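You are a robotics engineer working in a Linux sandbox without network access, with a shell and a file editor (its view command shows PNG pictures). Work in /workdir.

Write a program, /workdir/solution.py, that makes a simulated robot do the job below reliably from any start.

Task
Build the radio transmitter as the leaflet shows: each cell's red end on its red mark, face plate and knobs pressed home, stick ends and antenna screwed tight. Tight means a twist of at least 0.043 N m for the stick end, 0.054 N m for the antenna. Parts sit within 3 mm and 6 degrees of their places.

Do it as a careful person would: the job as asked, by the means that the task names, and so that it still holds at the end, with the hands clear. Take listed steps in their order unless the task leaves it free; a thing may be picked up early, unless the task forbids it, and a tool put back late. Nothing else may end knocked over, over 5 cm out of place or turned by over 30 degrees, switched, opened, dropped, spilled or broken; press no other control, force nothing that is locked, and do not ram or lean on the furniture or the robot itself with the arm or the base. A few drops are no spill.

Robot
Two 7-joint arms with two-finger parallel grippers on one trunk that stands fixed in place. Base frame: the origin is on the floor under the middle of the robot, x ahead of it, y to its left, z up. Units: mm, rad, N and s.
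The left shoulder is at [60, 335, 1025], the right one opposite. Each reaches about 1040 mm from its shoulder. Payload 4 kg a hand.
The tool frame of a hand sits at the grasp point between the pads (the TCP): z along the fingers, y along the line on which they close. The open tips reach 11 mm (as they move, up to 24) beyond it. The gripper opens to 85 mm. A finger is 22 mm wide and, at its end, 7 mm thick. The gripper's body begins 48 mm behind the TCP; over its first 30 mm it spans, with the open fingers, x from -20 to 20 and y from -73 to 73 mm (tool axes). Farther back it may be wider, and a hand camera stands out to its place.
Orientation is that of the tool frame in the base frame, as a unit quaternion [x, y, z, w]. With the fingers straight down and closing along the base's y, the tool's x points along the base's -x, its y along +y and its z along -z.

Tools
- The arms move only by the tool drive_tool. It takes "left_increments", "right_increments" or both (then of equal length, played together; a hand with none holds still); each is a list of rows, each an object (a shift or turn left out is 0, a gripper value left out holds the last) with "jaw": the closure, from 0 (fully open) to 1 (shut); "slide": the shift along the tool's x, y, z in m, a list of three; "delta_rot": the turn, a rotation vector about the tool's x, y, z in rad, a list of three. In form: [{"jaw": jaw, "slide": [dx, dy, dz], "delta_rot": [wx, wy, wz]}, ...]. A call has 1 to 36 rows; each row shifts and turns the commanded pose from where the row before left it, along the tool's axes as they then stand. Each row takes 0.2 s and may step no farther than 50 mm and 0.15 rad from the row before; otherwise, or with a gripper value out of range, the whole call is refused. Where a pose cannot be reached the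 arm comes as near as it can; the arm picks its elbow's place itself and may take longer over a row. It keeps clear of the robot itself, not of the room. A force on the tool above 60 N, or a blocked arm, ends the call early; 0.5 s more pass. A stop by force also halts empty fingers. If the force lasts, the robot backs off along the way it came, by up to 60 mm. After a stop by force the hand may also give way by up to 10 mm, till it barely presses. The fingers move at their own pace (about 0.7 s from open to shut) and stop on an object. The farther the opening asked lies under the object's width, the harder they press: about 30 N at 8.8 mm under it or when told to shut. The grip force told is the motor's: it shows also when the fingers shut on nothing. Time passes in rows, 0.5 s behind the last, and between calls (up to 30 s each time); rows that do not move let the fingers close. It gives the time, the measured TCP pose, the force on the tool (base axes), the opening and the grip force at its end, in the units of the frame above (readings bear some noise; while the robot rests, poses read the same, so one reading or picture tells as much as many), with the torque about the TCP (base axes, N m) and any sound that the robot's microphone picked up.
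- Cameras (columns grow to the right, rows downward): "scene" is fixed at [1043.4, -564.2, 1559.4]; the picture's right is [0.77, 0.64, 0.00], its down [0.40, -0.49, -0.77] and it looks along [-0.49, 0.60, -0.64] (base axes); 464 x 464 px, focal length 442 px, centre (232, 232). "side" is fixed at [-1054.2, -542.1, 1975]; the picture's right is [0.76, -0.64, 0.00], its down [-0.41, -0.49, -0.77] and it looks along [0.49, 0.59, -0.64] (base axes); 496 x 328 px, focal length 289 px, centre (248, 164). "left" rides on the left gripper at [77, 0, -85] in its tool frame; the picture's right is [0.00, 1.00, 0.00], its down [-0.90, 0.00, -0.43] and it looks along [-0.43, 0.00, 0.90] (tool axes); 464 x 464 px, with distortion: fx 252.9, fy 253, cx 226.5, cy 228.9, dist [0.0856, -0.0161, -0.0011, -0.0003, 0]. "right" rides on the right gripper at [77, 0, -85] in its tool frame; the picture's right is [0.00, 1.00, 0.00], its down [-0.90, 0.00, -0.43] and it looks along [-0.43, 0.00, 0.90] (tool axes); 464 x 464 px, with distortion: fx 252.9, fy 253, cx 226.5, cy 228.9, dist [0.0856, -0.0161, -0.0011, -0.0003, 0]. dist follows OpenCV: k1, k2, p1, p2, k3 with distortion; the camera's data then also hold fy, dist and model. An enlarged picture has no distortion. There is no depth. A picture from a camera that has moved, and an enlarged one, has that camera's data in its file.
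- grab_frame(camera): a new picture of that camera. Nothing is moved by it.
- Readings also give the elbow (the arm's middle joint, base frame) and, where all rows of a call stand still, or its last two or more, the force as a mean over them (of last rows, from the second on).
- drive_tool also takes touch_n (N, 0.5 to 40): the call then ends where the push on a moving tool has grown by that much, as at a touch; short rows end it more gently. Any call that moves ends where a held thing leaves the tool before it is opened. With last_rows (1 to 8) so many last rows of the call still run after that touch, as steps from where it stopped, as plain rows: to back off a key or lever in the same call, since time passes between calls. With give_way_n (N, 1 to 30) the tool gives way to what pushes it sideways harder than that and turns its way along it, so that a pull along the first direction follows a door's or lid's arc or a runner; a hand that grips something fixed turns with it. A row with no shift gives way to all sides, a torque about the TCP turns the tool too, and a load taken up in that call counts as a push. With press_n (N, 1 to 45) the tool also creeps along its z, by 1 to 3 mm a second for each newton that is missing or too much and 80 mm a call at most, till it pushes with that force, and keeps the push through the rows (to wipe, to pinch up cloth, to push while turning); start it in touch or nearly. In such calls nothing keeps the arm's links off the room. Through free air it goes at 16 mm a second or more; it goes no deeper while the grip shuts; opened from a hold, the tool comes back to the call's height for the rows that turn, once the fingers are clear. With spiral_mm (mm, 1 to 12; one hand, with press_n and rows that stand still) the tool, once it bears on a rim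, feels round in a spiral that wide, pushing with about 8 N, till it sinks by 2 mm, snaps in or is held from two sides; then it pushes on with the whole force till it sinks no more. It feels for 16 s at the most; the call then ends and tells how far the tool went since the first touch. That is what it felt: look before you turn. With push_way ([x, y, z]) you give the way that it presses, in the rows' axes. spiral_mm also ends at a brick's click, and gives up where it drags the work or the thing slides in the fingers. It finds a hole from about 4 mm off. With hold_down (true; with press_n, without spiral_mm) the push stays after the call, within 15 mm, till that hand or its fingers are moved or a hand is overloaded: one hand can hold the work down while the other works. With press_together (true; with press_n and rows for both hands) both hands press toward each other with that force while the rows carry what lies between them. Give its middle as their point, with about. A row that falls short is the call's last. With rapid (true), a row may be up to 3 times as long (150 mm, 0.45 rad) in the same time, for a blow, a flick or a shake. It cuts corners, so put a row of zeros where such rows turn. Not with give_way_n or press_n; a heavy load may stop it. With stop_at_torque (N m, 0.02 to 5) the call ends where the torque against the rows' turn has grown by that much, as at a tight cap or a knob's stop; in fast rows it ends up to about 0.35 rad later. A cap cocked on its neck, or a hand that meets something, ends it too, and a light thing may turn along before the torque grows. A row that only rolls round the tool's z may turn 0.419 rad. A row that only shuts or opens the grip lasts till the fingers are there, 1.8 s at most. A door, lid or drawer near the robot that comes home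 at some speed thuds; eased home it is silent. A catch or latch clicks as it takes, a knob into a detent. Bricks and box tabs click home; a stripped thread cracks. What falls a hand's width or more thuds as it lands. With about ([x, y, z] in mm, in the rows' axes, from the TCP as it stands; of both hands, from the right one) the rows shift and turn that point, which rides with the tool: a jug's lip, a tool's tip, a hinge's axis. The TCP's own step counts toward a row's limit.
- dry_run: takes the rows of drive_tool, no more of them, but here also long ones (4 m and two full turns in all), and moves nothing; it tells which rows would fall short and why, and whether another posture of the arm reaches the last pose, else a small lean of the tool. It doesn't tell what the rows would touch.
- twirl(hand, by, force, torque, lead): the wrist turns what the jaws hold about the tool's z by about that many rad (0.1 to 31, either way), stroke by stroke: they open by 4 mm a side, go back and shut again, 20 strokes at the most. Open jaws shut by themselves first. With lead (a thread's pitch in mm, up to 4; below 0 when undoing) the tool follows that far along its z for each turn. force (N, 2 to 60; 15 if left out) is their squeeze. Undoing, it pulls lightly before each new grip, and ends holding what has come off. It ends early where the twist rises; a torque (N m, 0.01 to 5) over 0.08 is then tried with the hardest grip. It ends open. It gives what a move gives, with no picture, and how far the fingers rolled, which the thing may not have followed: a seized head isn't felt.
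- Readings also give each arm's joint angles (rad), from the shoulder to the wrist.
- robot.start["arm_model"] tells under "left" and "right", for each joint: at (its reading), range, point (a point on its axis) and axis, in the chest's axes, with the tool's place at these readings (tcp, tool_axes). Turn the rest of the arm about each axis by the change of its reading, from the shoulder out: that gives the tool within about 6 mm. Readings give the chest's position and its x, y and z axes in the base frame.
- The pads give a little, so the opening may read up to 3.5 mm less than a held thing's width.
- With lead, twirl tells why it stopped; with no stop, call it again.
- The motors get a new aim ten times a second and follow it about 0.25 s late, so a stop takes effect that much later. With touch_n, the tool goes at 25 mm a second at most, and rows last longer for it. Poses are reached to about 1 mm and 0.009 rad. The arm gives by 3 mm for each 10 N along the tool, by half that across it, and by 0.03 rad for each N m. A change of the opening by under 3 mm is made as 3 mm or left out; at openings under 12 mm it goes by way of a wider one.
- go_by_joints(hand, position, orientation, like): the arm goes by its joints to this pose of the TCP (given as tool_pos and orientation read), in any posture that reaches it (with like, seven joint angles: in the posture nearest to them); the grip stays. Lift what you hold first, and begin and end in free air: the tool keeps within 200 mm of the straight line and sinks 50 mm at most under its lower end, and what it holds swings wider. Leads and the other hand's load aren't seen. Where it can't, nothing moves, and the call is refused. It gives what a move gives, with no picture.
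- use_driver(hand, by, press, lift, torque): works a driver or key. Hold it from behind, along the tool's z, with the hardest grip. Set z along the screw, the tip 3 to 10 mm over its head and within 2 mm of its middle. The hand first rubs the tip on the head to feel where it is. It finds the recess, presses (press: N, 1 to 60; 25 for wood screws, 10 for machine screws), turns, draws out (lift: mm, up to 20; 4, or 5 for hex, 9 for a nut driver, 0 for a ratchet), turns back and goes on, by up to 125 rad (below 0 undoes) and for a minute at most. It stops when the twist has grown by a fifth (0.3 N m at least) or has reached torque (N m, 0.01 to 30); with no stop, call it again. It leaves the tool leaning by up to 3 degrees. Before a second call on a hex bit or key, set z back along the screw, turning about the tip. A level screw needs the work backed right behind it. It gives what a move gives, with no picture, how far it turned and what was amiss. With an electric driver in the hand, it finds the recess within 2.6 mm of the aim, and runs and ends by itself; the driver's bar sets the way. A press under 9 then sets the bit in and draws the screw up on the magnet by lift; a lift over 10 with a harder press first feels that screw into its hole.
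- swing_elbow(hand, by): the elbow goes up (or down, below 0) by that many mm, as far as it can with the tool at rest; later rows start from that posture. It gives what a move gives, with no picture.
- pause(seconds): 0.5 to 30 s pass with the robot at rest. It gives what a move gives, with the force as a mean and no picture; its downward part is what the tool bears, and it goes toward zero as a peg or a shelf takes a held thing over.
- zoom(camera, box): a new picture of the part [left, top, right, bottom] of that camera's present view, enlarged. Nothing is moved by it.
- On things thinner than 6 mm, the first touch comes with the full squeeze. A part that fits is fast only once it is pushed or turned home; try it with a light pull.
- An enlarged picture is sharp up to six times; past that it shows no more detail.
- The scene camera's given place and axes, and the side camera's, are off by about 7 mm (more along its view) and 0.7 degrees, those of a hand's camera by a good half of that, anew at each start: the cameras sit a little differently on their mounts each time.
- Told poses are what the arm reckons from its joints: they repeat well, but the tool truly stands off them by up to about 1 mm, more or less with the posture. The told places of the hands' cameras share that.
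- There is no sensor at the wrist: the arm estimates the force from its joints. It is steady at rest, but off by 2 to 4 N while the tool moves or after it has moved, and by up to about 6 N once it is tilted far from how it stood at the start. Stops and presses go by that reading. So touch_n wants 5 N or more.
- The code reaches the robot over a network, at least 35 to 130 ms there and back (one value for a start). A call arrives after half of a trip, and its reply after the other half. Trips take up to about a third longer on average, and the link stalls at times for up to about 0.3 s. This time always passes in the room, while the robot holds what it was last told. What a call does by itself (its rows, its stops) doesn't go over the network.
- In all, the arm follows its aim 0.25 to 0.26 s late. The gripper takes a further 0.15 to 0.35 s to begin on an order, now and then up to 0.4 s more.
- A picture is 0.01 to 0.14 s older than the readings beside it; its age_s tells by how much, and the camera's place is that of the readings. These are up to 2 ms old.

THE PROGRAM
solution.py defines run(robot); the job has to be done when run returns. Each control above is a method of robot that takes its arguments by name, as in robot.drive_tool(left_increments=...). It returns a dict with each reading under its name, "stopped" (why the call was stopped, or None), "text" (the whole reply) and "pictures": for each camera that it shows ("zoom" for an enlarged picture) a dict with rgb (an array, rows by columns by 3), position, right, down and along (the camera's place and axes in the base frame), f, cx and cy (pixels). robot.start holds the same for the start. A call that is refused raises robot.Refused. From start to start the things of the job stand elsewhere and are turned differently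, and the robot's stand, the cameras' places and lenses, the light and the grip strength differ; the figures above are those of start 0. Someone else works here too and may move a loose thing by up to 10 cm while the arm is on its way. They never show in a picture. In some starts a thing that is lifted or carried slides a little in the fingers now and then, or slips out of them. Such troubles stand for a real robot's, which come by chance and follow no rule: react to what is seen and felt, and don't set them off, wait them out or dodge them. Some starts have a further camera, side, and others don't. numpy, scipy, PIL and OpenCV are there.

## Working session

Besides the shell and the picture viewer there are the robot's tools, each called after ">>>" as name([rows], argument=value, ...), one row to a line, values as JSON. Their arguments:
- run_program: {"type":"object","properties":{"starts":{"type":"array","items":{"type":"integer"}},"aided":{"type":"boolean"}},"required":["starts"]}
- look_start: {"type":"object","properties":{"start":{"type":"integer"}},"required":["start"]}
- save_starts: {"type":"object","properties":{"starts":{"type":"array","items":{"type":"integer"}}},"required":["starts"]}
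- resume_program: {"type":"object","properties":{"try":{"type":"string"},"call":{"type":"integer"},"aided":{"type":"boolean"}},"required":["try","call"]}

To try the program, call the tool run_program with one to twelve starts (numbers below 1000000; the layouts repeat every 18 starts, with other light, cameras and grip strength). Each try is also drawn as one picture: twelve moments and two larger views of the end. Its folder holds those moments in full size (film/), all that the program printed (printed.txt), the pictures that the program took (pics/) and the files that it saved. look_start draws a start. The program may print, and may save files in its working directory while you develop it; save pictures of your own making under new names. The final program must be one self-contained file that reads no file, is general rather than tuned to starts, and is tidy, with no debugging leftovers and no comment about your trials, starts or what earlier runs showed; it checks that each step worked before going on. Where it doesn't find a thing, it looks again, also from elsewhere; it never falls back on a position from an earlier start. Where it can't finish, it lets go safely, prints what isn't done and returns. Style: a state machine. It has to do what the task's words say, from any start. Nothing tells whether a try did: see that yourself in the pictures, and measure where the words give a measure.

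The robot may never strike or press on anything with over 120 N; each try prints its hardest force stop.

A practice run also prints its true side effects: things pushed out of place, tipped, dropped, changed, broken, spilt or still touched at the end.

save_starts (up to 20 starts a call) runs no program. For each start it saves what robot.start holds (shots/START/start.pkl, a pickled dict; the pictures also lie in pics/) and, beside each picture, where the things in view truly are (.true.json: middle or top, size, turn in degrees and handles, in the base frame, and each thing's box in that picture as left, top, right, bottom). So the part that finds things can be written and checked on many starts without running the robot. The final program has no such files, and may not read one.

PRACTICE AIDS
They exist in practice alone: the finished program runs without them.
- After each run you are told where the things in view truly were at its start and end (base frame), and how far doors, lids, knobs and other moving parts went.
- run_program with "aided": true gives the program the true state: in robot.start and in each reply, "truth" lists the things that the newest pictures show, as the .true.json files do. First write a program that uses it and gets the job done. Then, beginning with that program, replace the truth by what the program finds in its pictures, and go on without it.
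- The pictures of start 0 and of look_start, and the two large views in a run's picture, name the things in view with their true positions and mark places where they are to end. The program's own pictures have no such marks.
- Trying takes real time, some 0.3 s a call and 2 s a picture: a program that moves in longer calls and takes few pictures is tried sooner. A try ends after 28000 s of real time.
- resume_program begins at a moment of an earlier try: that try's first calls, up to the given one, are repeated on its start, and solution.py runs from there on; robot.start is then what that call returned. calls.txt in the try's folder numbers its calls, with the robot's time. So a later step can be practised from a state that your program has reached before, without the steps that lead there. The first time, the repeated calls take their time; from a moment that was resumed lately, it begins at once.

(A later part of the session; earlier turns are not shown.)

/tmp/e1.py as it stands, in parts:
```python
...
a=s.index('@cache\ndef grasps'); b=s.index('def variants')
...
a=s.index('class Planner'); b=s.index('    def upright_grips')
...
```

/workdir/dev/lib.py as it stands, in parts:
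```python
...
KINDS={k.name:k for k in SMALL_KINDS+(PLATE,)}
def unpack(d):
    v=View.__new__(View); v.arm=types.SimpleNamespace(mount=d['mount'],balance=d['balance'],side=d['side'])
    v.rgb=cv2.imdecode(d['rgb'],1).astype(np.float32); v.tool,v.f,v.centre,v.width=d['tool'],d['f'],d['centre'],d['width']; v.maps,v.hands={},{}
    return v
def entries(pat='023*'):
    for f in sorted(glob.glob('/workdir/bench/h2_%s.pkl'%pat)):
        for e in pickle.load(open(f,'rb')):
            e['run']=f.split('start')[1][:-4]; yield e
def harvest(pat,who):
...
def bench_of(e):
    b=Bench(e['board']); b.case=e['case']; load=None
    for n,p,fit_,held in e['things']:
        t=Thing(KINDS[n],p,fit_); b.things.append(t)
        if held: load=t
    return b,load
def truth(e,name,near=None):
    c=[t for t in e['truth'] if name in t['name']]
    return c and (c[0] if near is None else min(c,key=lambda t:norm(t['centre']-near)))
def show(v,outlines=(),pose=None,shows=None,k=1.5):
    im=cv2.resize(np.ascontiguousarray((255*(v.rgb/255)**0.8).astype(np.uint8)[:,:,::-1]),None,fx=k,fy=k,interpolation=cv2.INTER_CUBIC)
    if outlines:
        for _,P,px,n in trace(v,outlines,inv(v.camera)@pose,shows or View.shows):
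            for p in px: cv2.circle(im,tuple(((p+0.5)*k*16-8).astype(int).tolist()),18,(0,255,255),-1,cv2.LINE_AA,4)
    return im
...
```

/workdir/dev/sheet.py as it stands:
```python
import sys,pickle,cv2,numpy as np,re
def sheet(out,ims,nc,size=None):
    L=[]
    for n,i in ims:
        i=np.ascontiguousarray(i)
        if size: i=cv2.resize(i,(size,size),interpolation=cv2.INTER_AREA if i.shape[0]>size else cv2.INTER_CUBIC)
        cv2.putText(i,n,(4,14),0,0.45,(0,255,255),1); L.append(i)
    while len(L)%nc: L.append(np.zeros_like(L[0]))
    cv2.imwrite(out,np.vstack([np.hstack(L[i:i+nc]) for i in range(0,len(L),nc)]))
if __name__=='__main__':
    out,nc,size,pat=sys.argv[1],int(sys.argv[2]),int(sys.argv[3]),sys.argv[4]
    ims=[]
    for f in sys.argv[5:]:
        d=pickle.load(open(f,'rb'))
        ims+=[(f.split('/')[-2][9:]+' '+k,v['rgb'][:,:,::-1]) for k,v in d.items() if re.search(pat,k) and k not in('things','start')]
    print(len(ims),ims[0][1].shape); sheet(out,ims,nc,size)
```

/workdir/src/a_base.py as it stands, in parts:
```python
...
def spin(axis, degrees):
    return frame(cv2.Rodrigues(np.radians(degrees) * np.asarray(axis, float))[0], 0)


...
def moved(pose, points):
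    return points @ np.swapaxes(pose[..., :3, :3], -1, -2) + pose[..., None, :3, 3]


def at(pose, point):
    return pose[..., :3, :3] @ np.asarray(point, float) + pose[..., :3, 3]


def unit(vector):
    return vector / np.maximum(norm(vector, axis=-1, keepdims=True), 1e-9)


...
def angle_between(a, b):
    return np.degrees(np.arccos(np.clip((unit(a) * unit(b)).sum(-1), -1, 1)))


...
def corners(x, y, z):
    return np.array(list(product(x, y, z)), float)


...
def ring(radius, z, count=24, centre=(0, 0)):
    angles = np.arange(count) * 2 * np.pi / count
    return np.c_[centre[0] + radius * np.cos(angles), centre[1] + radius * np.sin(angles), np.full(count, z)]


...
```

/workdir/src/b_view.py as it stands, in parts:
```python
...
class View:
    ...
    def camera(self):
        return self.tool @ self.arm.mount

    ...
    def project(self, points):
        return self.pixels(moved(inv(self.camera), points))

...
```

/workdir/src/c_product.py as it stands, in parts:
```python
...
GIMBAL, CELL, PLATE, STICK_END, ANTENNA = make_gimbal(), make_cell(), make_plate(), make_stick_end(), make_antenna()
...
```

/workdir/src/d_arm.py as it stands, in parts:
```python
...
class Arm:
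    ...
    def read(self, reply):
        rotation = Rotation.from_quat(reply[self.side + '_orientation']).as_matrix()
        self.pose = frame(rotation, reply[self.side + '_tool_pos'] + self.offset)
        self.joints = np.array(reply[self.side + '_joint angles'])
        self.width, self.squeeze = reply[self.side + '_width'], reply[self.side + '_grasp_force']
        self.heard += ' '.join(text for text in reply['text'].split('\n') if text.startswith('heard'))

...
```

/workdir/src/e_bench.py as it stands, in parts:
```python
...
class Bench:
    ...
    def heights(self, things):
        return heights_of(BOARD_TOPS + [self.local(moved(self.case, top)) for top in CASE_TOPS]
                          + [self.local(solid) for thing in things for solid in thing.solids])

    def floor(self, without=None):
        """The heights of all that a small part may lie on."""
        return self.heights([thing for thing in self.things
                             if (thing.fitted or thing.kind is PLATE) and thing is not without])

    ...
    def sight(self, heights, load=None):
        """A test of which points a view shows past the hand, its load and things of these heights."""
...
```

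```bash
cd /workdir; cat > dev/t44.py <<'E'
# t44.py RUNPAT who kind lo hi [near]: recorded results drawn on their views
exec(open('/workdir/dev/lib.py').read())
ims=[]
for spec in sys.argv[1:]:
    pat,who,kind,lo,hi,*near=spec.split(':')
    for e in harvest('*'+pat,who):
        if kind in e['kind'] and int(lo)<=e['call']<=int(hi):
            k=KINDS[e['kind']]; s,p=e['res'][0]; t=truth(e,k.name,at(p,k.middle)); b,_=bench_of(e)
            if near and (not t or norm(t['centre']-at(p,k.middle))>float(near[0])): continue
            for v in e['views']: ims.append(('%s %d %.2f t%.0f/%s'%(e['run'][-2:],e['call'],s,angle_between(p[:3,2],Z),t and t['tilt']),show(unpack(v),k.outlines,p,b.sight(b.floor()))))
n=len(ims); nc=2 if n<=4 else 3 if n<=9 else 4 if n<=16 else 5 if n<=25 else 6
print(n); sheet('/workdir/v/a.png',ims[:36],min(nc,n),min(696,1500//nc))
E
python dev/t44.py 027_start92:inspect:gimbal:185:195 027_start92:lead:gimbal:130:460:25 027_start99:lead:gimbal:160:280:25
```

```text
15
```

View /workdir/v/a.png

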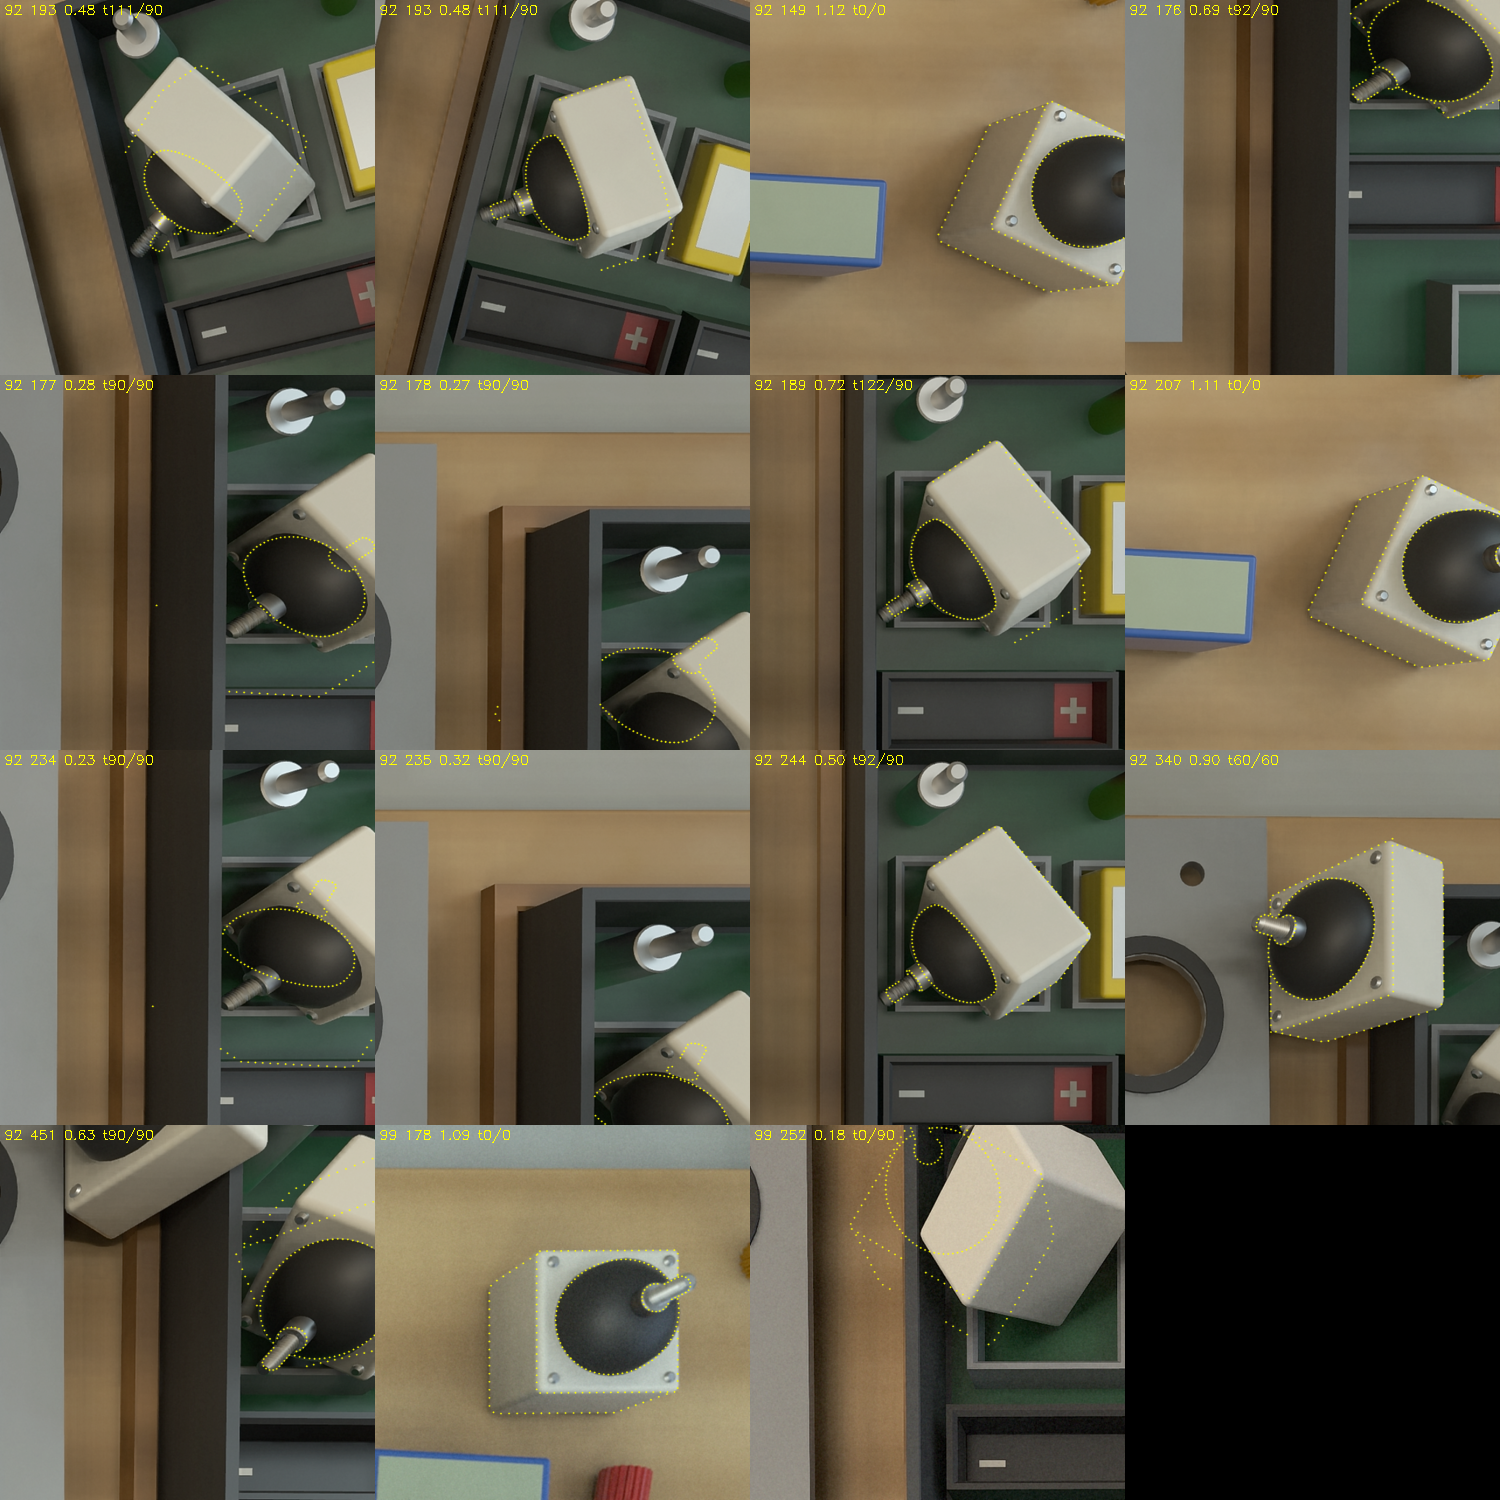

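```bash
cd /workdir; grep "DEV DROP" -B1 runs/027_start9[678]/log.txt | grep CARRY | cut -c10-; python dev/t44.py 027_start96:lead:cell:200:330:40 027_start98:inspect:gimbal:200:460:25 027_start98:lead:gimbal:230:480:30
```

```text
start96/log.txt-CARRY #97 t181 stick gimbal
start96/log.txt-CARRY #165 t315 stick gimbal
start96/log.txt-CARRY #251 t480 cell
start97/log.txt-CARRY #134 t260 stick gimbal
start97/log.txt-CARRY #277 t531 cell
start97/log.txt-CARRY #438 t771 display module
start97/log.txt-CARRY #548 t902 face plate
start97/log.txt-CARRY #619 t1010 stick end
start97/log.txt-CARRY #774 t1388 stick end
start97/log.txt-CARRY #979 t1881 menu knob
start97/log.txt-CARRY #1044 t1969 trim knob
start97/log.txt-CARRY #1113 t2084 trim knob
start97/log.txt-CARRY #1179 t2178 antenna
start98/log.txt-CARRY #70 t136 radio module
start98/log.txt-CARRY #222 t451 stick gimbal
12
```

View /workdir/v/a.png

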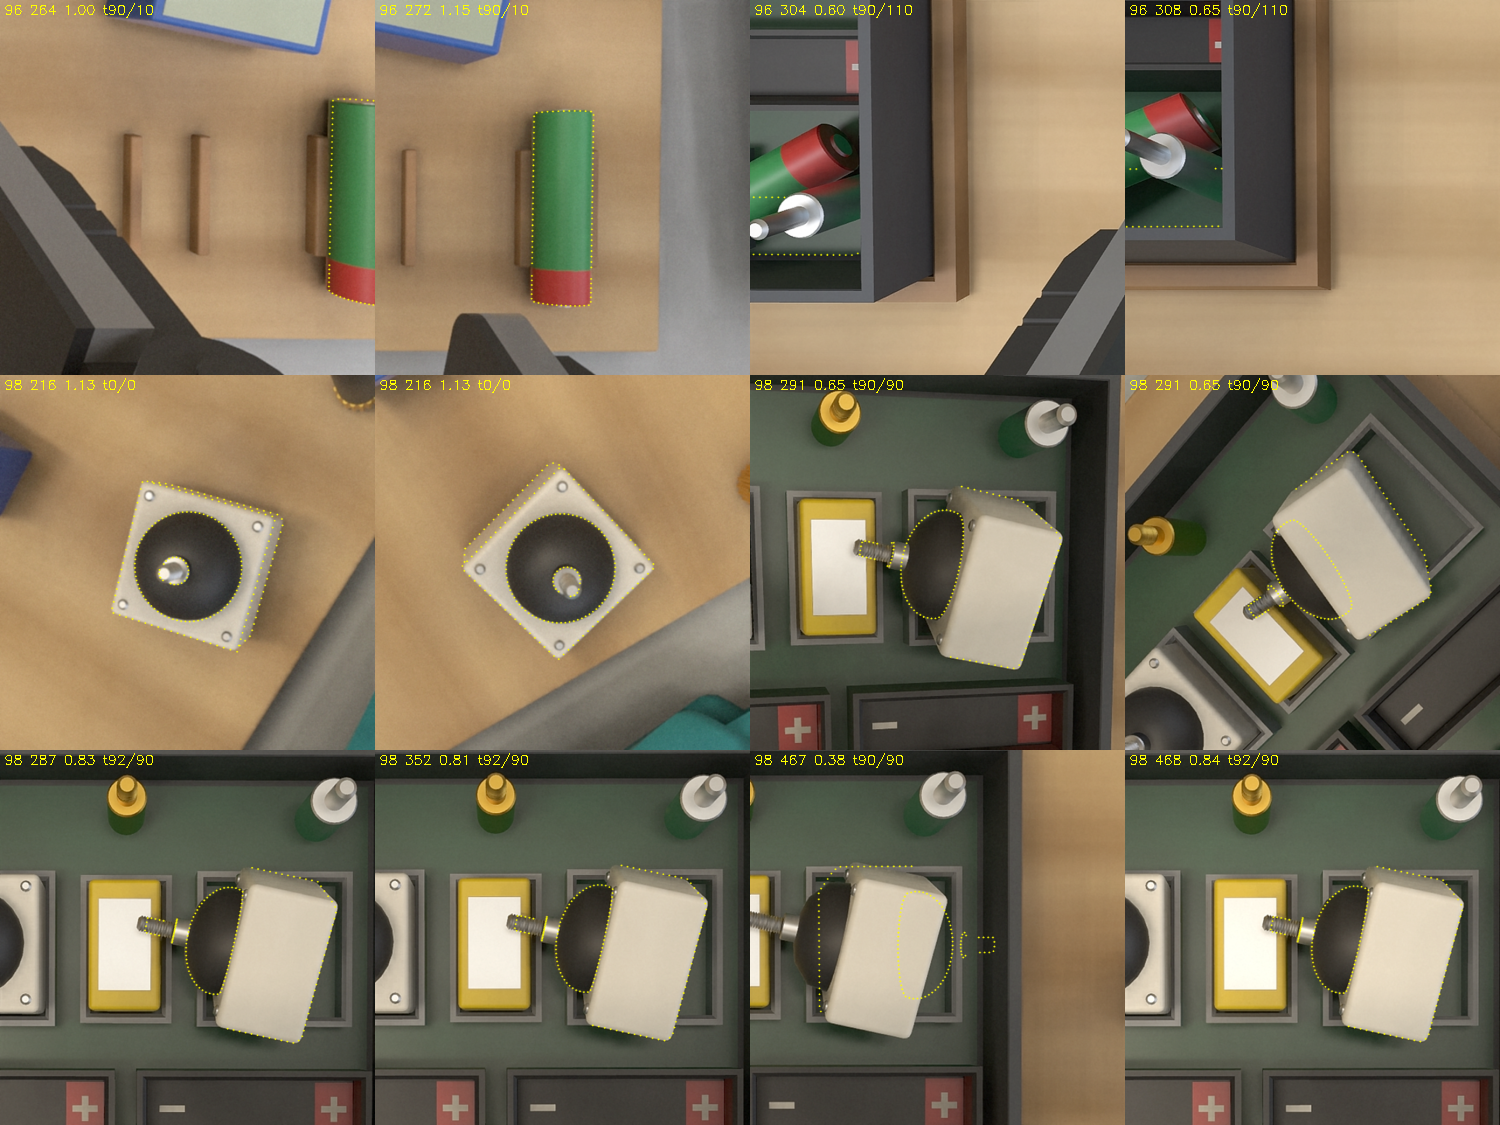

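```bash
cd /workdir; cat > /tmp/c.py <<'E'
exec(open('/workdir/dev/lib.py').read())
def hsv(v,pts):
    rgb=cv2.GaussianBlur(v.rgb,(0,0),0.7)*v.arm.balance; h=cv2.cvtColor(rgb.astype(np.float32),cv2.COLOR_RGB2HSV)
    px=v.project(pts); ok=(px>2).all(1)&(px<461).all(1); px=px[ok].astype(int)
    return h[px[:,1],px[:,0]]
def st(a): return ' '.join('%s'%np.round(np.percentile(a[:,i],[5,50,95]),2 if i else 0) for i in range(3)) if len(a)>3 else '-'
from collections import defaultdict
S=defaultdict(lambda:defaultdict(list))
import itertools
for e in itertools.chain(harvest('027*','inspect'),harvest('027*','lead'),entries('i024*'),entries('i026*'),entries('l024*')):
    s,p=e['res'][0]; b,_=bench_of(e); k=KINDS[e['kind']]
    for d in e['views']:
        v=unpack(d); eye=v.camera[:3,3]
        if s>0.9 and k is CELL:
            pts=np.vstack([ring(8.9,z,24) for z in range(5,50,6)]); w=moved(p,pts); n=(pts*[1,1,0])@p[:3,:3].T/8.9
            S[e['run']]['cell'].append(hsv(v,w[(n*unit(eye-w)).sum(1)>0.5]))
        if s>0.9 and k is GIMBAL:
            for n,pts in [(Z,ring(19,25,24))]+[(at(spin(Z,a),X),moved(spin(Z,a),corners([21],range(-15,16,5),range(5,21,5)))) for a in (0,90,180,270)]:
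                w=moved(p,pts); nn=p[:3,:3]@n
                if unit(eye-w.mean(0))@nn>0.4: S[e['run']]['white up' if nn[2]>0.6 else 'white side'].append(hsv(v,w))
        if not any(t.kind is PLATE and t.fitted for t in b.things):
            pts=moved(b.case,corners(range(-78,-37,4),(-45,-40,42,48,54,60,66),[4])); loc=moved(inv(v.camera),pts)
            S[e['run']]['floor'].append(hsv(v,pts[b.sight(b.heights(b.things))(v,loc)]))
for r,d in S.items():
    print(r[-2:],' | '.join('%s %s'%(k,st(np.vstack(d[k]))) for k in ('cell','floor','white up') if d[k]))
E
python /tmp/c.py | sed 's/  */ /g; s/\[ /[/g; s/ \]/]/g'
```

```text
92 cell [102. 125. 145.] [0.44 0.55 0.66] [0.56 1.06 1.58] | floor [92. 138. 179.] [0.14 0.3 0.4] [0.53 0.74 1.1] | white up [38. 44. 192.] [0.01 0.05 0.16] [0.6 1.87 2.17]
95 cell [102. 129. 145.] [0.39 0.53 0.6] [0.56 1.09 1.3] | floor [22. 41. 253.] [0.03 0.17 0.32] [0.25 0.67 1.86] | white up [13. 29. 43.] [0.02 0.05 0.19] [0.37 1.74 1.91]
96 cell [112. 129. 138.] [0.44 0.54 0.59] [0.64 1.11 1.38] | floor [3. 138. 219.] [0.06 0.23 0.7] [0.37 0.77 1.25] | white up [34. 39. 46.] [0.05 0.08 0.12] [0.57 1.77 2.02]
97 cell [111. 132. 153.] [0.45 0.57 0.63] [0.65 1.24 1.6] | floor [34. 134. 217.] [0.08 0.2 0.46] [0.42 0.7 1.57] | white up [18. 37. 282.] [0.02 0.08 0.16] [0.47 1.84 2.17]
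98 cell [108. 127. 145.] [0.42 0.53 0.61] [0.59 1.06 1.36] | floor [96. 139. 212.] [0.08 0.27 0.4] [0.56 0.71 1.09] | white up [34. 42. 172.] [0.01 0.05 0.12] [0.64 1.74 1.92]
99 cell [109. 129. 147.] [0.45 0.53 0.61] [0.58 1.03 1.33] | floor [98. 141. 218.] [0.08 0.28 0.44] [0.57 0.72 1.06] | white up [18. 35. 222.] [0.01 0.04 0.11] [0.67 1.8 2.29]
54 cell [115. 130. 147.] [0.42 0.54 0.61] [0.68 1.18 1.42] | floor [107. 138. 149.] [0.08 0.16 0.3] [0.55 0.86 1.06] | white up [17. 49. 328.] [0.01 0.03 0.07] [1.58 1.85 2.06]
55 cell [112. 129. 141.] [0.38 0.52 0.59] [0.66 1.1 1.3] | floor [94. 138. 150.] [0.06 0.17 0.32] [0.58 0.81 1.25] | white up [9. 24. 41.] [0.04 0.07 0.12] [1.29 1.95 2.07]
56 cell [106. 129. 153.] [0.43 0.55 0.62] [0.62 1.11 1.31] | floor [93. 138. 160.] [0.09 0.25 0.43] [0.51 0.73 1.17] | white up [24. 40. 246.] [0. 0.03 0.1] [0.53 1.75 1.97]
57 cell [114. 131. 147.] [0.41 0.54 0.6] [0.72 1.2 1.41] | floor [94. 137. 148.] [0.06 0.13 0.29] [0.57 0.82 1.08] | white up [10. 31. 327.] [0.01 0.05 0.11] [0.64 1.75 2.01]
58 cell [110. 130. 145.] [0.44 0.55 0.62] [0.59 1.24 1.49] | floor [68. 108. 148.] [0.14 0.18 0.3] [0.55 0.76 0.9] | white up [33. 38. 220.] [0.01 0.07 0.14] [1.5 1.74 2.34]
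61 cell [114. 130. 148.] [0.39 0.52 0.58] [0.72 1.19 1.36] | floor [66. 124. 142.] [0.1 0.13 0.29] [0.48 0.89 1.01] | white up [20. 31. 261.] [0.01 0.05 0.11] [1.45 1.77 1.96]
62 cell [113. 133. 147.] [0.42 0.56 0.62] [0.66 1.25 1.44] | floor [96. 126. 154.] [0.1 0.14 0.27] [0.66 0.86 0.93] | white up [19. 34. 273.] [0.01 0.06 0.13] [0.71 1.87 2.06]
65 cell [110. 127. 141.] [0.46 0.56 0.64] [0.71 1.43 1.71] | floor [135. 139. 153.] [0.36 0.46 0.51] [0.47 0.55 0.81] | white up [46. 65. 169.] [0.04 0.13 0.25] [0.75 1.86 2.36]
66 cell [117. 132. 149.] [0.42 0.53 0.59] [0.77 1.21 1.42] | floor [152. 161. 171.] [0.32 0.36 0.45] [0.6 0.74 0.81] | white up [15. 37. 326.] [0.01 0.03 0.1] [0.64 1.91 2.17]
68 cell [115. 129. 147.] [0.38 0.53 0.59] [0.64 1.13 1.4] | floor [89. 128. 142.] [0.09 0.11 0.25] [0.56 1.01 1.13] | white up [9. 30. 348.] [0.01 0.03 0.08] [0.85 1.74 1.95]
69 cell [115. 130. 148.] [0.37 0.53 0.61] [0.67 1.12 1.31] | floor [96. 133. 144.] [0.08 0.16 0.3] [0.63 0.76 1.06] | white up [9. 33. 345.] [0.01 0.05 0.1] [0.54 1.78 2.01]
71 cell [115. 129. 143.] [0.41 0.54 0.6] [0.72 1.16 1.34] | floor [133. 149. 155.] [0.24 0.34 0.49] [0.52 0.64 0.75] | white up [30. 39. 95.] [0.01 0.05 0.12] [0.51 1.82 2.1]
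90 cell [125. 133. 137.] [0.4 0.61 0.7] [0.87 1.18 1.5] | floor [108. 135. 145.] [0.13 0.21 0.35] [0.49 0.67 0.98] | white up [36. 41. 96.] [0.01 0.05 0.1] [1.38 1.85 2.04]
91 cell [120. 132. 147.] [0.37 0.56 0.64] [0.91 1.31 1.57] | floor [117. 133. 141.] [0.17 0.19 0.22] [0.76 0.86 0.92] | white up [29. 42. 194.] [0.01 0.05 0.11] [1.62 1.85 2.07]
93 cell [119. 131. 142.] [0.4 0.53 0.59] [0.84 1.24 1.45] | floor [97. 125. 148.] [0.09 0.17 0.39] [0.52 0.74 0.98] | white up [22. 35. 161.] [0.01 0.06 0.1] [1. 1.67 1.83]
94 cell [121. 131. 145.] [0.41 0.54 0.61] [0.82 1.21 1.4] | floor [131. 145. 218.] [0.14 0.29 0.52] [0.5 0.64 1.2] | white up [9. 40. 314.] [0. 0.02 0.09] [1.61 1.74 1.91]
```

```bash
cd /workdir; ls; wc -l src/*; cat dev/build.sh; cat src/a_base.py src/b_view.py
```

```text
__pycache__
bench
dev
pics
runs
shots
solution.py
src
src_v1
src_v2
src_v3
start0
v
  123 src/a_base.py
  269 src/b_view.py
  170 src/c_product.py
  230 src/d_arm.py
  222 src/e_bench.py
  232 src/f_plan.py
  200 src/g_crew.py
  468 src/h_job.py
 1914 total
#!/bin/sh
cd /workdir; if [ "$1" = final ]; then cat src/*.py > solution.py; else cat src/*.py dev/wrap.py $1 > solution.py; fi; python -m py_compile solution.py && wc -l solution.py
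"""Builds the radio transmitter with a two-armed robot.

Lengths are in mm. A pose is a 4x4 matrix. The frame of a part has its origin in the middle of the
face that is lowest once it is fitted (a cell: its minus end), with z pointing into the part.
"""
from dataclasses import dataclass
from enum import Enum, auto
from functools import cache
from itertools import product

import cv2
import numpy as np
from numpy.linalg import inv, norm
from scipy.ndimage import gaussian_filter1d, map_coordinates
from scipy.spatial import ConvexHull
from scipy.spatial.transform import Rotation

X, Y, Z = np.eye(3)


class Setback(Exception):
    """A step did not go as planned and has to be taken up again."""


# ---------------------------------------------------------------- geometry

def frame(rotation, position):
    pose = np.eye(4)
    pose[:3, :3], pose[:3, 3] = rotation, position
    return pose


def shift(*offset):
    return frame(np.eye(3), np.ravel(offset))


def spin(axis, degrees):
    return frame(cv2.Rodrigues(np.radians(degrees) * np.asarray(axis, float))[0], 0)


def nudge(vector):
    """The pose of a shift (mm) followed by a rotation vector (degrees)."""
    return frame(spin(vector[3:], 1)[:3, :3], vector[:3])


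def about(point, motion):
    return shift(point) @ motion @ shift(-np.asarray(point, float))


def moved(pose, points):
    return points @ np.swapaxes(pose[..., :3, :3], -1, -2) + pose[..., None, :3, 3]


def at(pose, point):
    return pose[..., :3, :3] @ np.asarray(point, float) + pose[..., :3, 3]


def unit(vector):
    return vector / np.maximum(norm(vector, axis=-1, keepdims=True), 1e-9)


def turn_of(pose):
    return Rotation.from_matrix(pose[:3, :3]).as_rotvec()


def angle_between(a, b):
    return np.degrees(np.arccos(np.clip((unit(a) * unit(b)).sum(-1), -1, 1)))


def swing(a, b):
    """The shortest rotation that takes the direction a to b."""
    axis = np.cross(a, b)
    return spin(unit(axis if norm(axis) > 1e-6 else np.cross(a, [0.6, 0.8, 0.01])), angle_between(a, b))


def blend(a, b, share):
    step = inv(a) @ b
    return a @ nudge(share * np.r_[step[:3, 3], np.degrees(turn_of(step))])


def line(a, b, stride=40.0, turn=0.13):
    """Poses from a (left out) to b, at most a stride and a turn (rad) apart."""
    step = inv(a) @ b
    count = int(np.ceil(max(norm(step[:3, 3]) / stride, norm(turn_of(step)) / turn, 1)))
    return [blend(a, b, (i + 1) / count) for i in range(count)]


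def wrapped(angle):
    return (angle + np.pi) % (2 * np.pi) - np.pi


def block(x, y, z, spacing):
    """Points on the skin of a box that is given by its three ranges."""
    axes = [np.linspace(low, high, int(np.ceil(abs(high - low) / spacing)) + 1) for low, high in (x, y, z)]
    points = np.array(list(product(*axes)))
    return points[np.isclose(points[:, :, None], [x, y, z]).any((1, 2))]


def corners(x, y, z):
    return np.array(list(product(x, y, z)), float)


def filling(solid, inset):
    """Points, about 3 mm apart, that lie at least so deep inside a convex solid."""
    faces = ConvexHull(solid).equations
    points = corners(*(np.linspace(low + inset, high - inset, int((high - low) / 3) + 1)
                       for low, high in zip(solid.min(0), solid.max(0))))
    return points[(points @ faces[:, :3].T + faces[:, 3]).max(1) < 0.1 - inset]


def oblong(half_x, half_y, z, centre=(0, 0)):
    return np.c_[centre + np.array([[1, 1], [-1, 1], [-1, -1], [1, -1]]) * [half_x, half_y], np.full(4, z)]


def ring(radius, z, count=24, centre=(0, 0)):
    angles = np.arange(count) * 2 * np.pi / count
    return np.c_[centre[0] + radius * np.cos(angles), centre[1] + radius * np.sin(angles), np.full(count, z)]


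def lathe(*profile, centre=(0, 0)):
    return np.vstack([ring(radius, z, 36, centre) for radius, z in profile])


# ---------------------------------------------------------------- pictures

PIXELS = 464
VIEW_SLACK = 0.35  # how far the told places of two pictures may disagree
WOOD = np.array([1.265, 1.0, 0.72])
# weights of red, green and blue; an edge of the shade 'either' may rise or fall
SHADES = {'pale': (0, 0, 1), 'cool': (-1, 0.75, 0), 'dark': (-1, 0, 0), 'dim': (0, 0, -1), 'either': (0.6, 0.4, 0)}
# hue and its tolerance (degrees), least saturation
COLOURS = {'red': (-2, 17, 0.36), 'orange': (17, 8, 0.5), 'yellow': (47, 13, 0.6), 'green': (125, 40, 0.25),
           'teal': (183, 32, 0.2), 'blue': (227, 25, 0.33)}


def camera_pose(picture):
    u, _, vt = np.linalg.svd(np.c_[picture['right'], picture['down'], picture['along']])
    return frame(u @ vt, picture['position'])


def ramp(values, middle, half):
    return np.clip(0.5 + (values - middle) / (2 * half), 0, 1)


class View:
    """A picture of a hand's camera."""

    def __init__(self, arm, picture):
        self.arm, self.width = arm, arm.width
        self.tool = shift(arm.offset) @ camera_pose(picture) @ inv(arm.told_mount)
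        self.rgb = picture['rgb'].astype(np.float32)
        self.f, self.centre = picture['f'], np.array([picture['cx'], picture['cy']]) - 0.5
        self.maps, self.hands = {}, {}

    @property
    def camera(self):
        return self.tool @ self.arm.mount

    def pixels(self, local):
        return self.f * local[..., :2] / np.maximum(local[..., 2:], 1) + self.centre

    def project(self, points):
        return self.pixels(moved(inv(self.camera), points))

    def ground(self, pixel, height):
        """The point at this height that the pixel shows."""
        ray, eye = self.camera[:3, :3] @ np.r_[(pixel - self.centre) / self.f, 1], self.camera[:3, 3]
        return eye + ray * (height - eye[2]) / ray[2]

    def map(self, name):
        """How much each pixel looks like this: a shade, a colour, or black."""
        if name not in self.maps:
            rgb = cv2.GaussianBlur(self.rgb, (0, 0), 0.7) * self.arm.balance
            if name in SHADES:
                self.maps[name] = rgb @ np.float32(SHADES[name])
            elif name == 'black':
                self.maps[name] = ramp(-rgb.max(2), -0.5, 0.15)
            else:
                hue, saturation, value = cv2.split(cv2.cvtColor(rgb.astype(np.float32), cv2.COLOR_RGB2HSV))
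                middle, spread, least = COLOURS[name]
                self.maps[name] = ramp(value, 0.2, 0.08) * ramp(saturation, least, 0.12) \
                    * ramp(-abs((hue - middle + 180) % 360 - 180), -spread, 0.4 * spread)
        return self.maps[name]

    def read(self, image, pixels):
        return map_coordinates(image, [pixels[..., 1], pixels[..., 0]], order=1, cval=np.nan)

    def colours(self, points):
        return np.stack([self.read(self.rgb[..., i], self.project(points)) for i in range(3)], -1)

    def stencil(self, solids, margin=0):
        """The pixels that these convex solids (in the camera's frame) cover."""
        mask = np.zeros((PIXELS, PIXELS), np.uint8)
        for solid in solids:
            hull = cv2.convexHull(np.clip(self.pixels(solid) * 8, -3e4, 3e4).astype(np.int32))
            cv2.fillConvexPoly(mask, hull, 1, shift=3)
        return cv2.dilate(mask, np.ones((2 * margin + 1,) * 2, np.uint8)).astype(np.float32)

    def hand(self, held=False):
        """The pixels that the hand hides; of a held thing, the fingers' inner faces hide nothing."""
        if held not in self.hands:
            tip, half = tip_length(self.width) - 3.5, self.width / 2
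            solids = [corners((10 if held else -11, 11), (half, half + 7), (tip - 35, tip)),
                      corners((-8, 8), (half + 7, half + 13), (tip - 40, tip - 8)),
                      corners((-18, 18), (half + 1, half + 16), (-70, tip - 44))]
            solids += [solid * [1, -1, 1] for solid in solids] + [corners((-36, 36), (-45, 45), (-95, -64))]
            self.hands[held] = self.stencil([moved(inv(self.arm.mount), solid) for solid in solids], 2)
        return self.hands[held]

    def shows(self, local, held=False):
        """Whether these points (in the camera's frame) are in the picture and not behind the hand."""
        return self.read(self.hand(held), self.pixels(local)) < 0.5

    def edges(self, name, pixels, normals, reach):
        """Where the map drops most along each normal, and whether that is a clear edge."""
        steps = np.arange(-int(reach) - 4, int(reach) + 5)
        across = pixels[:, None] + steps[:, None] * normals[:, None]
        profiles = [self.read(self.map(look), across) for look in (('either', 'pale') if name == 'either' else (name,))]
        drops = np.nan_to_num(-gaussian_filter1d(profiles, 1.0, axis=2, order=1))
        drops = norm(drops, axis=0) if name == 'either' else drops[0]
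        peaks = (drops[:, 1:-1] >= drops[:, :-2]) & (drops[:, 1:-1] >= drops[:, 2:]) & (abs(steps[1:-1]) <= reach)
        scores = peaks * drops[:, 1:-1] * np.exp(-(steps[1:-1] / reach) ** 2)
        best, rows = scores.argmax(1) + 1, np.arange(len(pixels))
        before, peak, after = (drops[rows, best + i] for i in (-1, 0, 1))
        offsets = steps[best] + 0.5 * (before - after) / np.minimum(before - 2 * peak + after, -1e-6)
        clear = (scores.max(1) > 0) & (peak > (0.015 if name in SHADES else 0.06))
        return pixels + offsets[:, None] * normals, clear


# ---------------------------------------------------------------- fitting models to pictures

@dataclass
class Outline:
    """A convex solid, or a flat patch that faces one way, and the map that is high inside of it."""
    points: np.ndarray
    look: str
    facing: np.ndarray = None
    keep: object = lambda points: np.ones(len(points), bool)
    rough: float = 0.2


def stations(loop, count):
    """Evenly spaced places along a closed loop: the side that each lies on, and how far along it."""
    arc = np.r_[0, np.cumsum(norm(np.roll(loop, -1, 0) - loop, axis=1))]
    places = np.interp((np.arange(count) + 0.5) * arc[-1] / count, arc, np.arange(len(arc)))
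    return places.astype(int), places[:, None] % 1


def trace(view, outlines, to_camera, shows):
    """Points along the outlines where the view shows them, with their outward normals in the picture.

    A solid hides the outlines that are listed before it, and the solids of its own look.
    """
    eye, traces = inv(to_camera)[:3, 3], []
    masks = [None if o.facing is not None or len(outlines) == 1 else view.stencil([moved(to_camera, o.points)], 1)
             for o in outlines]
    for i, outline in enumerate(outlines):
        if outline.facing is not None and unit(eye - outline.points.mean(0)) @ outline.facing < 0.3:
            continue
        pixels = view.pixels(moved(to_camera, outline.points))
        order = cv2.convexHull(pixels.astype(np.float32), returnPoints=False)[:, 0]
        sides, shares = stations(pixels[order], int(np.clip(np.ptp(pixels, axis=0).sum() / 3, 16, 80)))
        first, second = order[sides], np.roll(order, -1)[sides]
        points = outline.points[first] * (1 - shares) + outline.points[second] * shares
        normals = unit(pixels[second] - pixels[first]) @ [[0, -1], [1, 0]]
        pixels = view.pixels(moved(to_camera, points))
        shown = shows(view, moved(to_camera, points)) & outline.keep(points)
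        for j, mask in enumerate(masks):
            if mask is not None and j != i and (j > i or (outlines[j].look == outline.look and masks[i] is not None)):
                shown &= view.read(mask, pixels) < 0.5
        if shown.any():
            traces.append((outline, points[shown], pixels[shown], normals[shown]))
    return traces


def align(sights, spread, reaches):
    """Finds the parameters that lay the outlines on the pictures' edges.

    A sight is a view, its outlines, a function from the parameters to their pose before the camera,
    and a test of what is in sight. The parameters are expected within their spread of zero.
    Gives the parameters, and the share of the outlines that lies on an edge.
    """
    x, spread = np.zeros(len(spread)), np.maximum(spread, 1e-4)
    for reach in reaches:
        found = []
        for view, outlines, place, shows in sights:
            traces = trace(view, outlines, place(x), shows)
            if not traces:
                continue
            points, normals = (np.vstack([t[i] for t in traces]) for i in (1, 3))
            scale = view.f / max(moved(place(x), points)[:, 2].mean(), 30)
            edges = [(*view.edges(outline.look, pixels, ways, max(reach * scale, 2)),
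                      np.full(len(pixels), max(outline.rough, 0.4 / scale))) for outline, _, pixels, ways in traces]
            found.append((view, place, points, normals / scale, *map(np.concatenate, zip(*edges))))
        if sum(len(f[2]) for f in found) < 12:
            return x, 0.0

        def misses(y):
            return np.concatenate([((view.pixels(moved(place(y), points)) - edges) * normals).sum(1)
                                   for view, place, points, normals, edges, _, _ in found])

        clear, noise = (np.concatenate([f[i] for f in found]) for i in (5, 6))
        miss = misses(x)
        slopes = np.stack([(misses(x + 0.01 * e) - miss) / 0.01 for e in np.eye(len(x))], 1)
        step = np.zeros(len(x))
        for _ in range(5):
            weights = 0.25 * clear / noise ** 2 / (1 + ((miss + slopes @ step) / np.maximum(reach / 4, noise)) ** 2)
            step = -np.linalg.solve(slopes.T * weights @ slopes + np.diag(spread ** -2.0),
                                    slopes.T * weights @ miss + x / spread ** 2)
        x = x + step
    return x, np.mean(clear & (abs(miss + slopes @ step) < 2.5 * noise))


def fit(views, outlines, pose, spread, reaches=(3, 2, 1, 0.7), axes=np.eye(4), shows=View.shows):
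    """The pose near the given one that the views show, and how well it fits (0 to 1).

    The spread is that of the shifts along and the turns (degrees) about the axes, at the model's middle.
    """
    pivot = frame(axes[:3, :3], at(pose, np.vstack([o.points for o in outlines]).mean(0)))
    rest = inv(pivot) @ pose

    def placer(i, base):
        return lambda x: shift(*x[6 + 2 * i:8 + 2 * i], 0) @ base @ nudge(x[:6]) @ rest

    sights = [(view, outlines, placer(i, inv(view.camera) @ pivot), shows) for i, view in enumerate(views)]
    x, support = align(sights, [*spread] + [VIEW_SLACK * (len(views) > 1)] * 2 * len(views), reaches)
    return pivot @ nudge(x[:6]) @ rest, support


def refit(view, outlines, pose, spread, shows):
    """Like fit, but while that is poor it is begun again from places round the pose."""
    found = fit([view], outlines, pose, spread, shows=shows)
    if found[1] < 0.85:
        for offset in ring(min(1.5 * spread[0], 4), 0, 6):
            other = fit([view], outlines, shift(offset) @ pose, spread, shows=shows)
            found = other if other[1] > found[1] + 0.05 else found
    return found


def score_of(found):
    return found[0]


def agreement(view, patches, to_camera, blur):
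    """For many poses of flat patches before the camera: how well each follows the picture's edges."""
    scores = np.zeros(len(to_camera))
    blur = max(blur * view.f / np.median(to_camera[:, 2, 3]), 1)
    for patch in patches:
        slope = np.dstack(np.gradient(cv2.GaussianBlur(view.map(patch.look), (0, 0), blur))[::-1]) * blur
        slope = np.pad(slope / (norm(slope, axis=2, keepdims=True) + 0.03), ((1, 1), (1, 1), (0, 0)))
        sides, shares = stations(patch.points, 16)
        alongs = (np.roll(patch.points, -1, 0) - patch.points)[sides]
        points = patch.points[sides] + shares * alongs
        for point, along in zip(points[patch.keep(points)], alongs[patch.keep(points)]):
            here, ahead = view.pixels(at(to_camera, point)), view.pixels(at(to_camera, point + unit(along)))
            column, row = np.clip(here + 1.5, 0, PIXELS + 1).astype(int).T
            score = (slope[row, column] * (unit(ahead - here) @ [[0, -1], [1, 0]])).sum(1)
            scores += abs(score) if patch.look == 'either' else score
    return scores


def scatter(pose, xs, ys, zs, turns):
    """The pose, shifted along the base's axes and turned about the vertical in every combination."""
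    poses = np.repeat([about(pose[:3, 3], spin(Z, turn)) @ pose for turn in turns], len(xs) * len(ys) * len(zs), 0)
    poses[:, :3, 3] += np.tile(corners(xs, ys, zs), (len(turns), 1))
    return poses


def search(view, patches, base):
    """Where in the whole view pale and dark patches stand, level and on this height: a score and a pose."""
    def band(image):
        return cv2.GaussianBlur(image, (0, 0), 1) - cv2.GaussianBlur(image, (0, 0), 3)

    height = patches[0].points[0, 2]
    ticks = np.arange(-400, 401, 2.0)
    ground = view.ground(view.centre, base + height) + np.dstack(np.meshgrid(ticks, ticks, 0))
    pixels = view.project(ground)
    image = np.tanh(band(np.nan_to_num(view.read(view.map('pale'), pixels), nan=0.6)) / 0.04)
    image = np.float32(image * (view.read(view.hand(), pixels) < 0.5))
    best = (-np.inf, None)
    for yaw in range(0, 360, 4):
        template = np.full((121, 121), patches[0].look == 'dark', np.float32)
        for patch in patches:
            cells = (moved(spin(Z, yaw), patch.points)[:, :2] / 2 + 60) * 8
            cv2.fillConvexPoly(template, cells.astype(np.int32), float(patch.look == 'pale'), shift=3)
        template = band(template)
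        _, score, _, (column, row) = cv2.minMaxLoc(cv2.matchTemplate(image, template / abs(template).sum(), cv2.TM_CCORR))
        if score > best[0]:
            best = (score, shift(ground[row + 60, column + 60] - height * Z) @ spin(Z, yaw))
    return best
```

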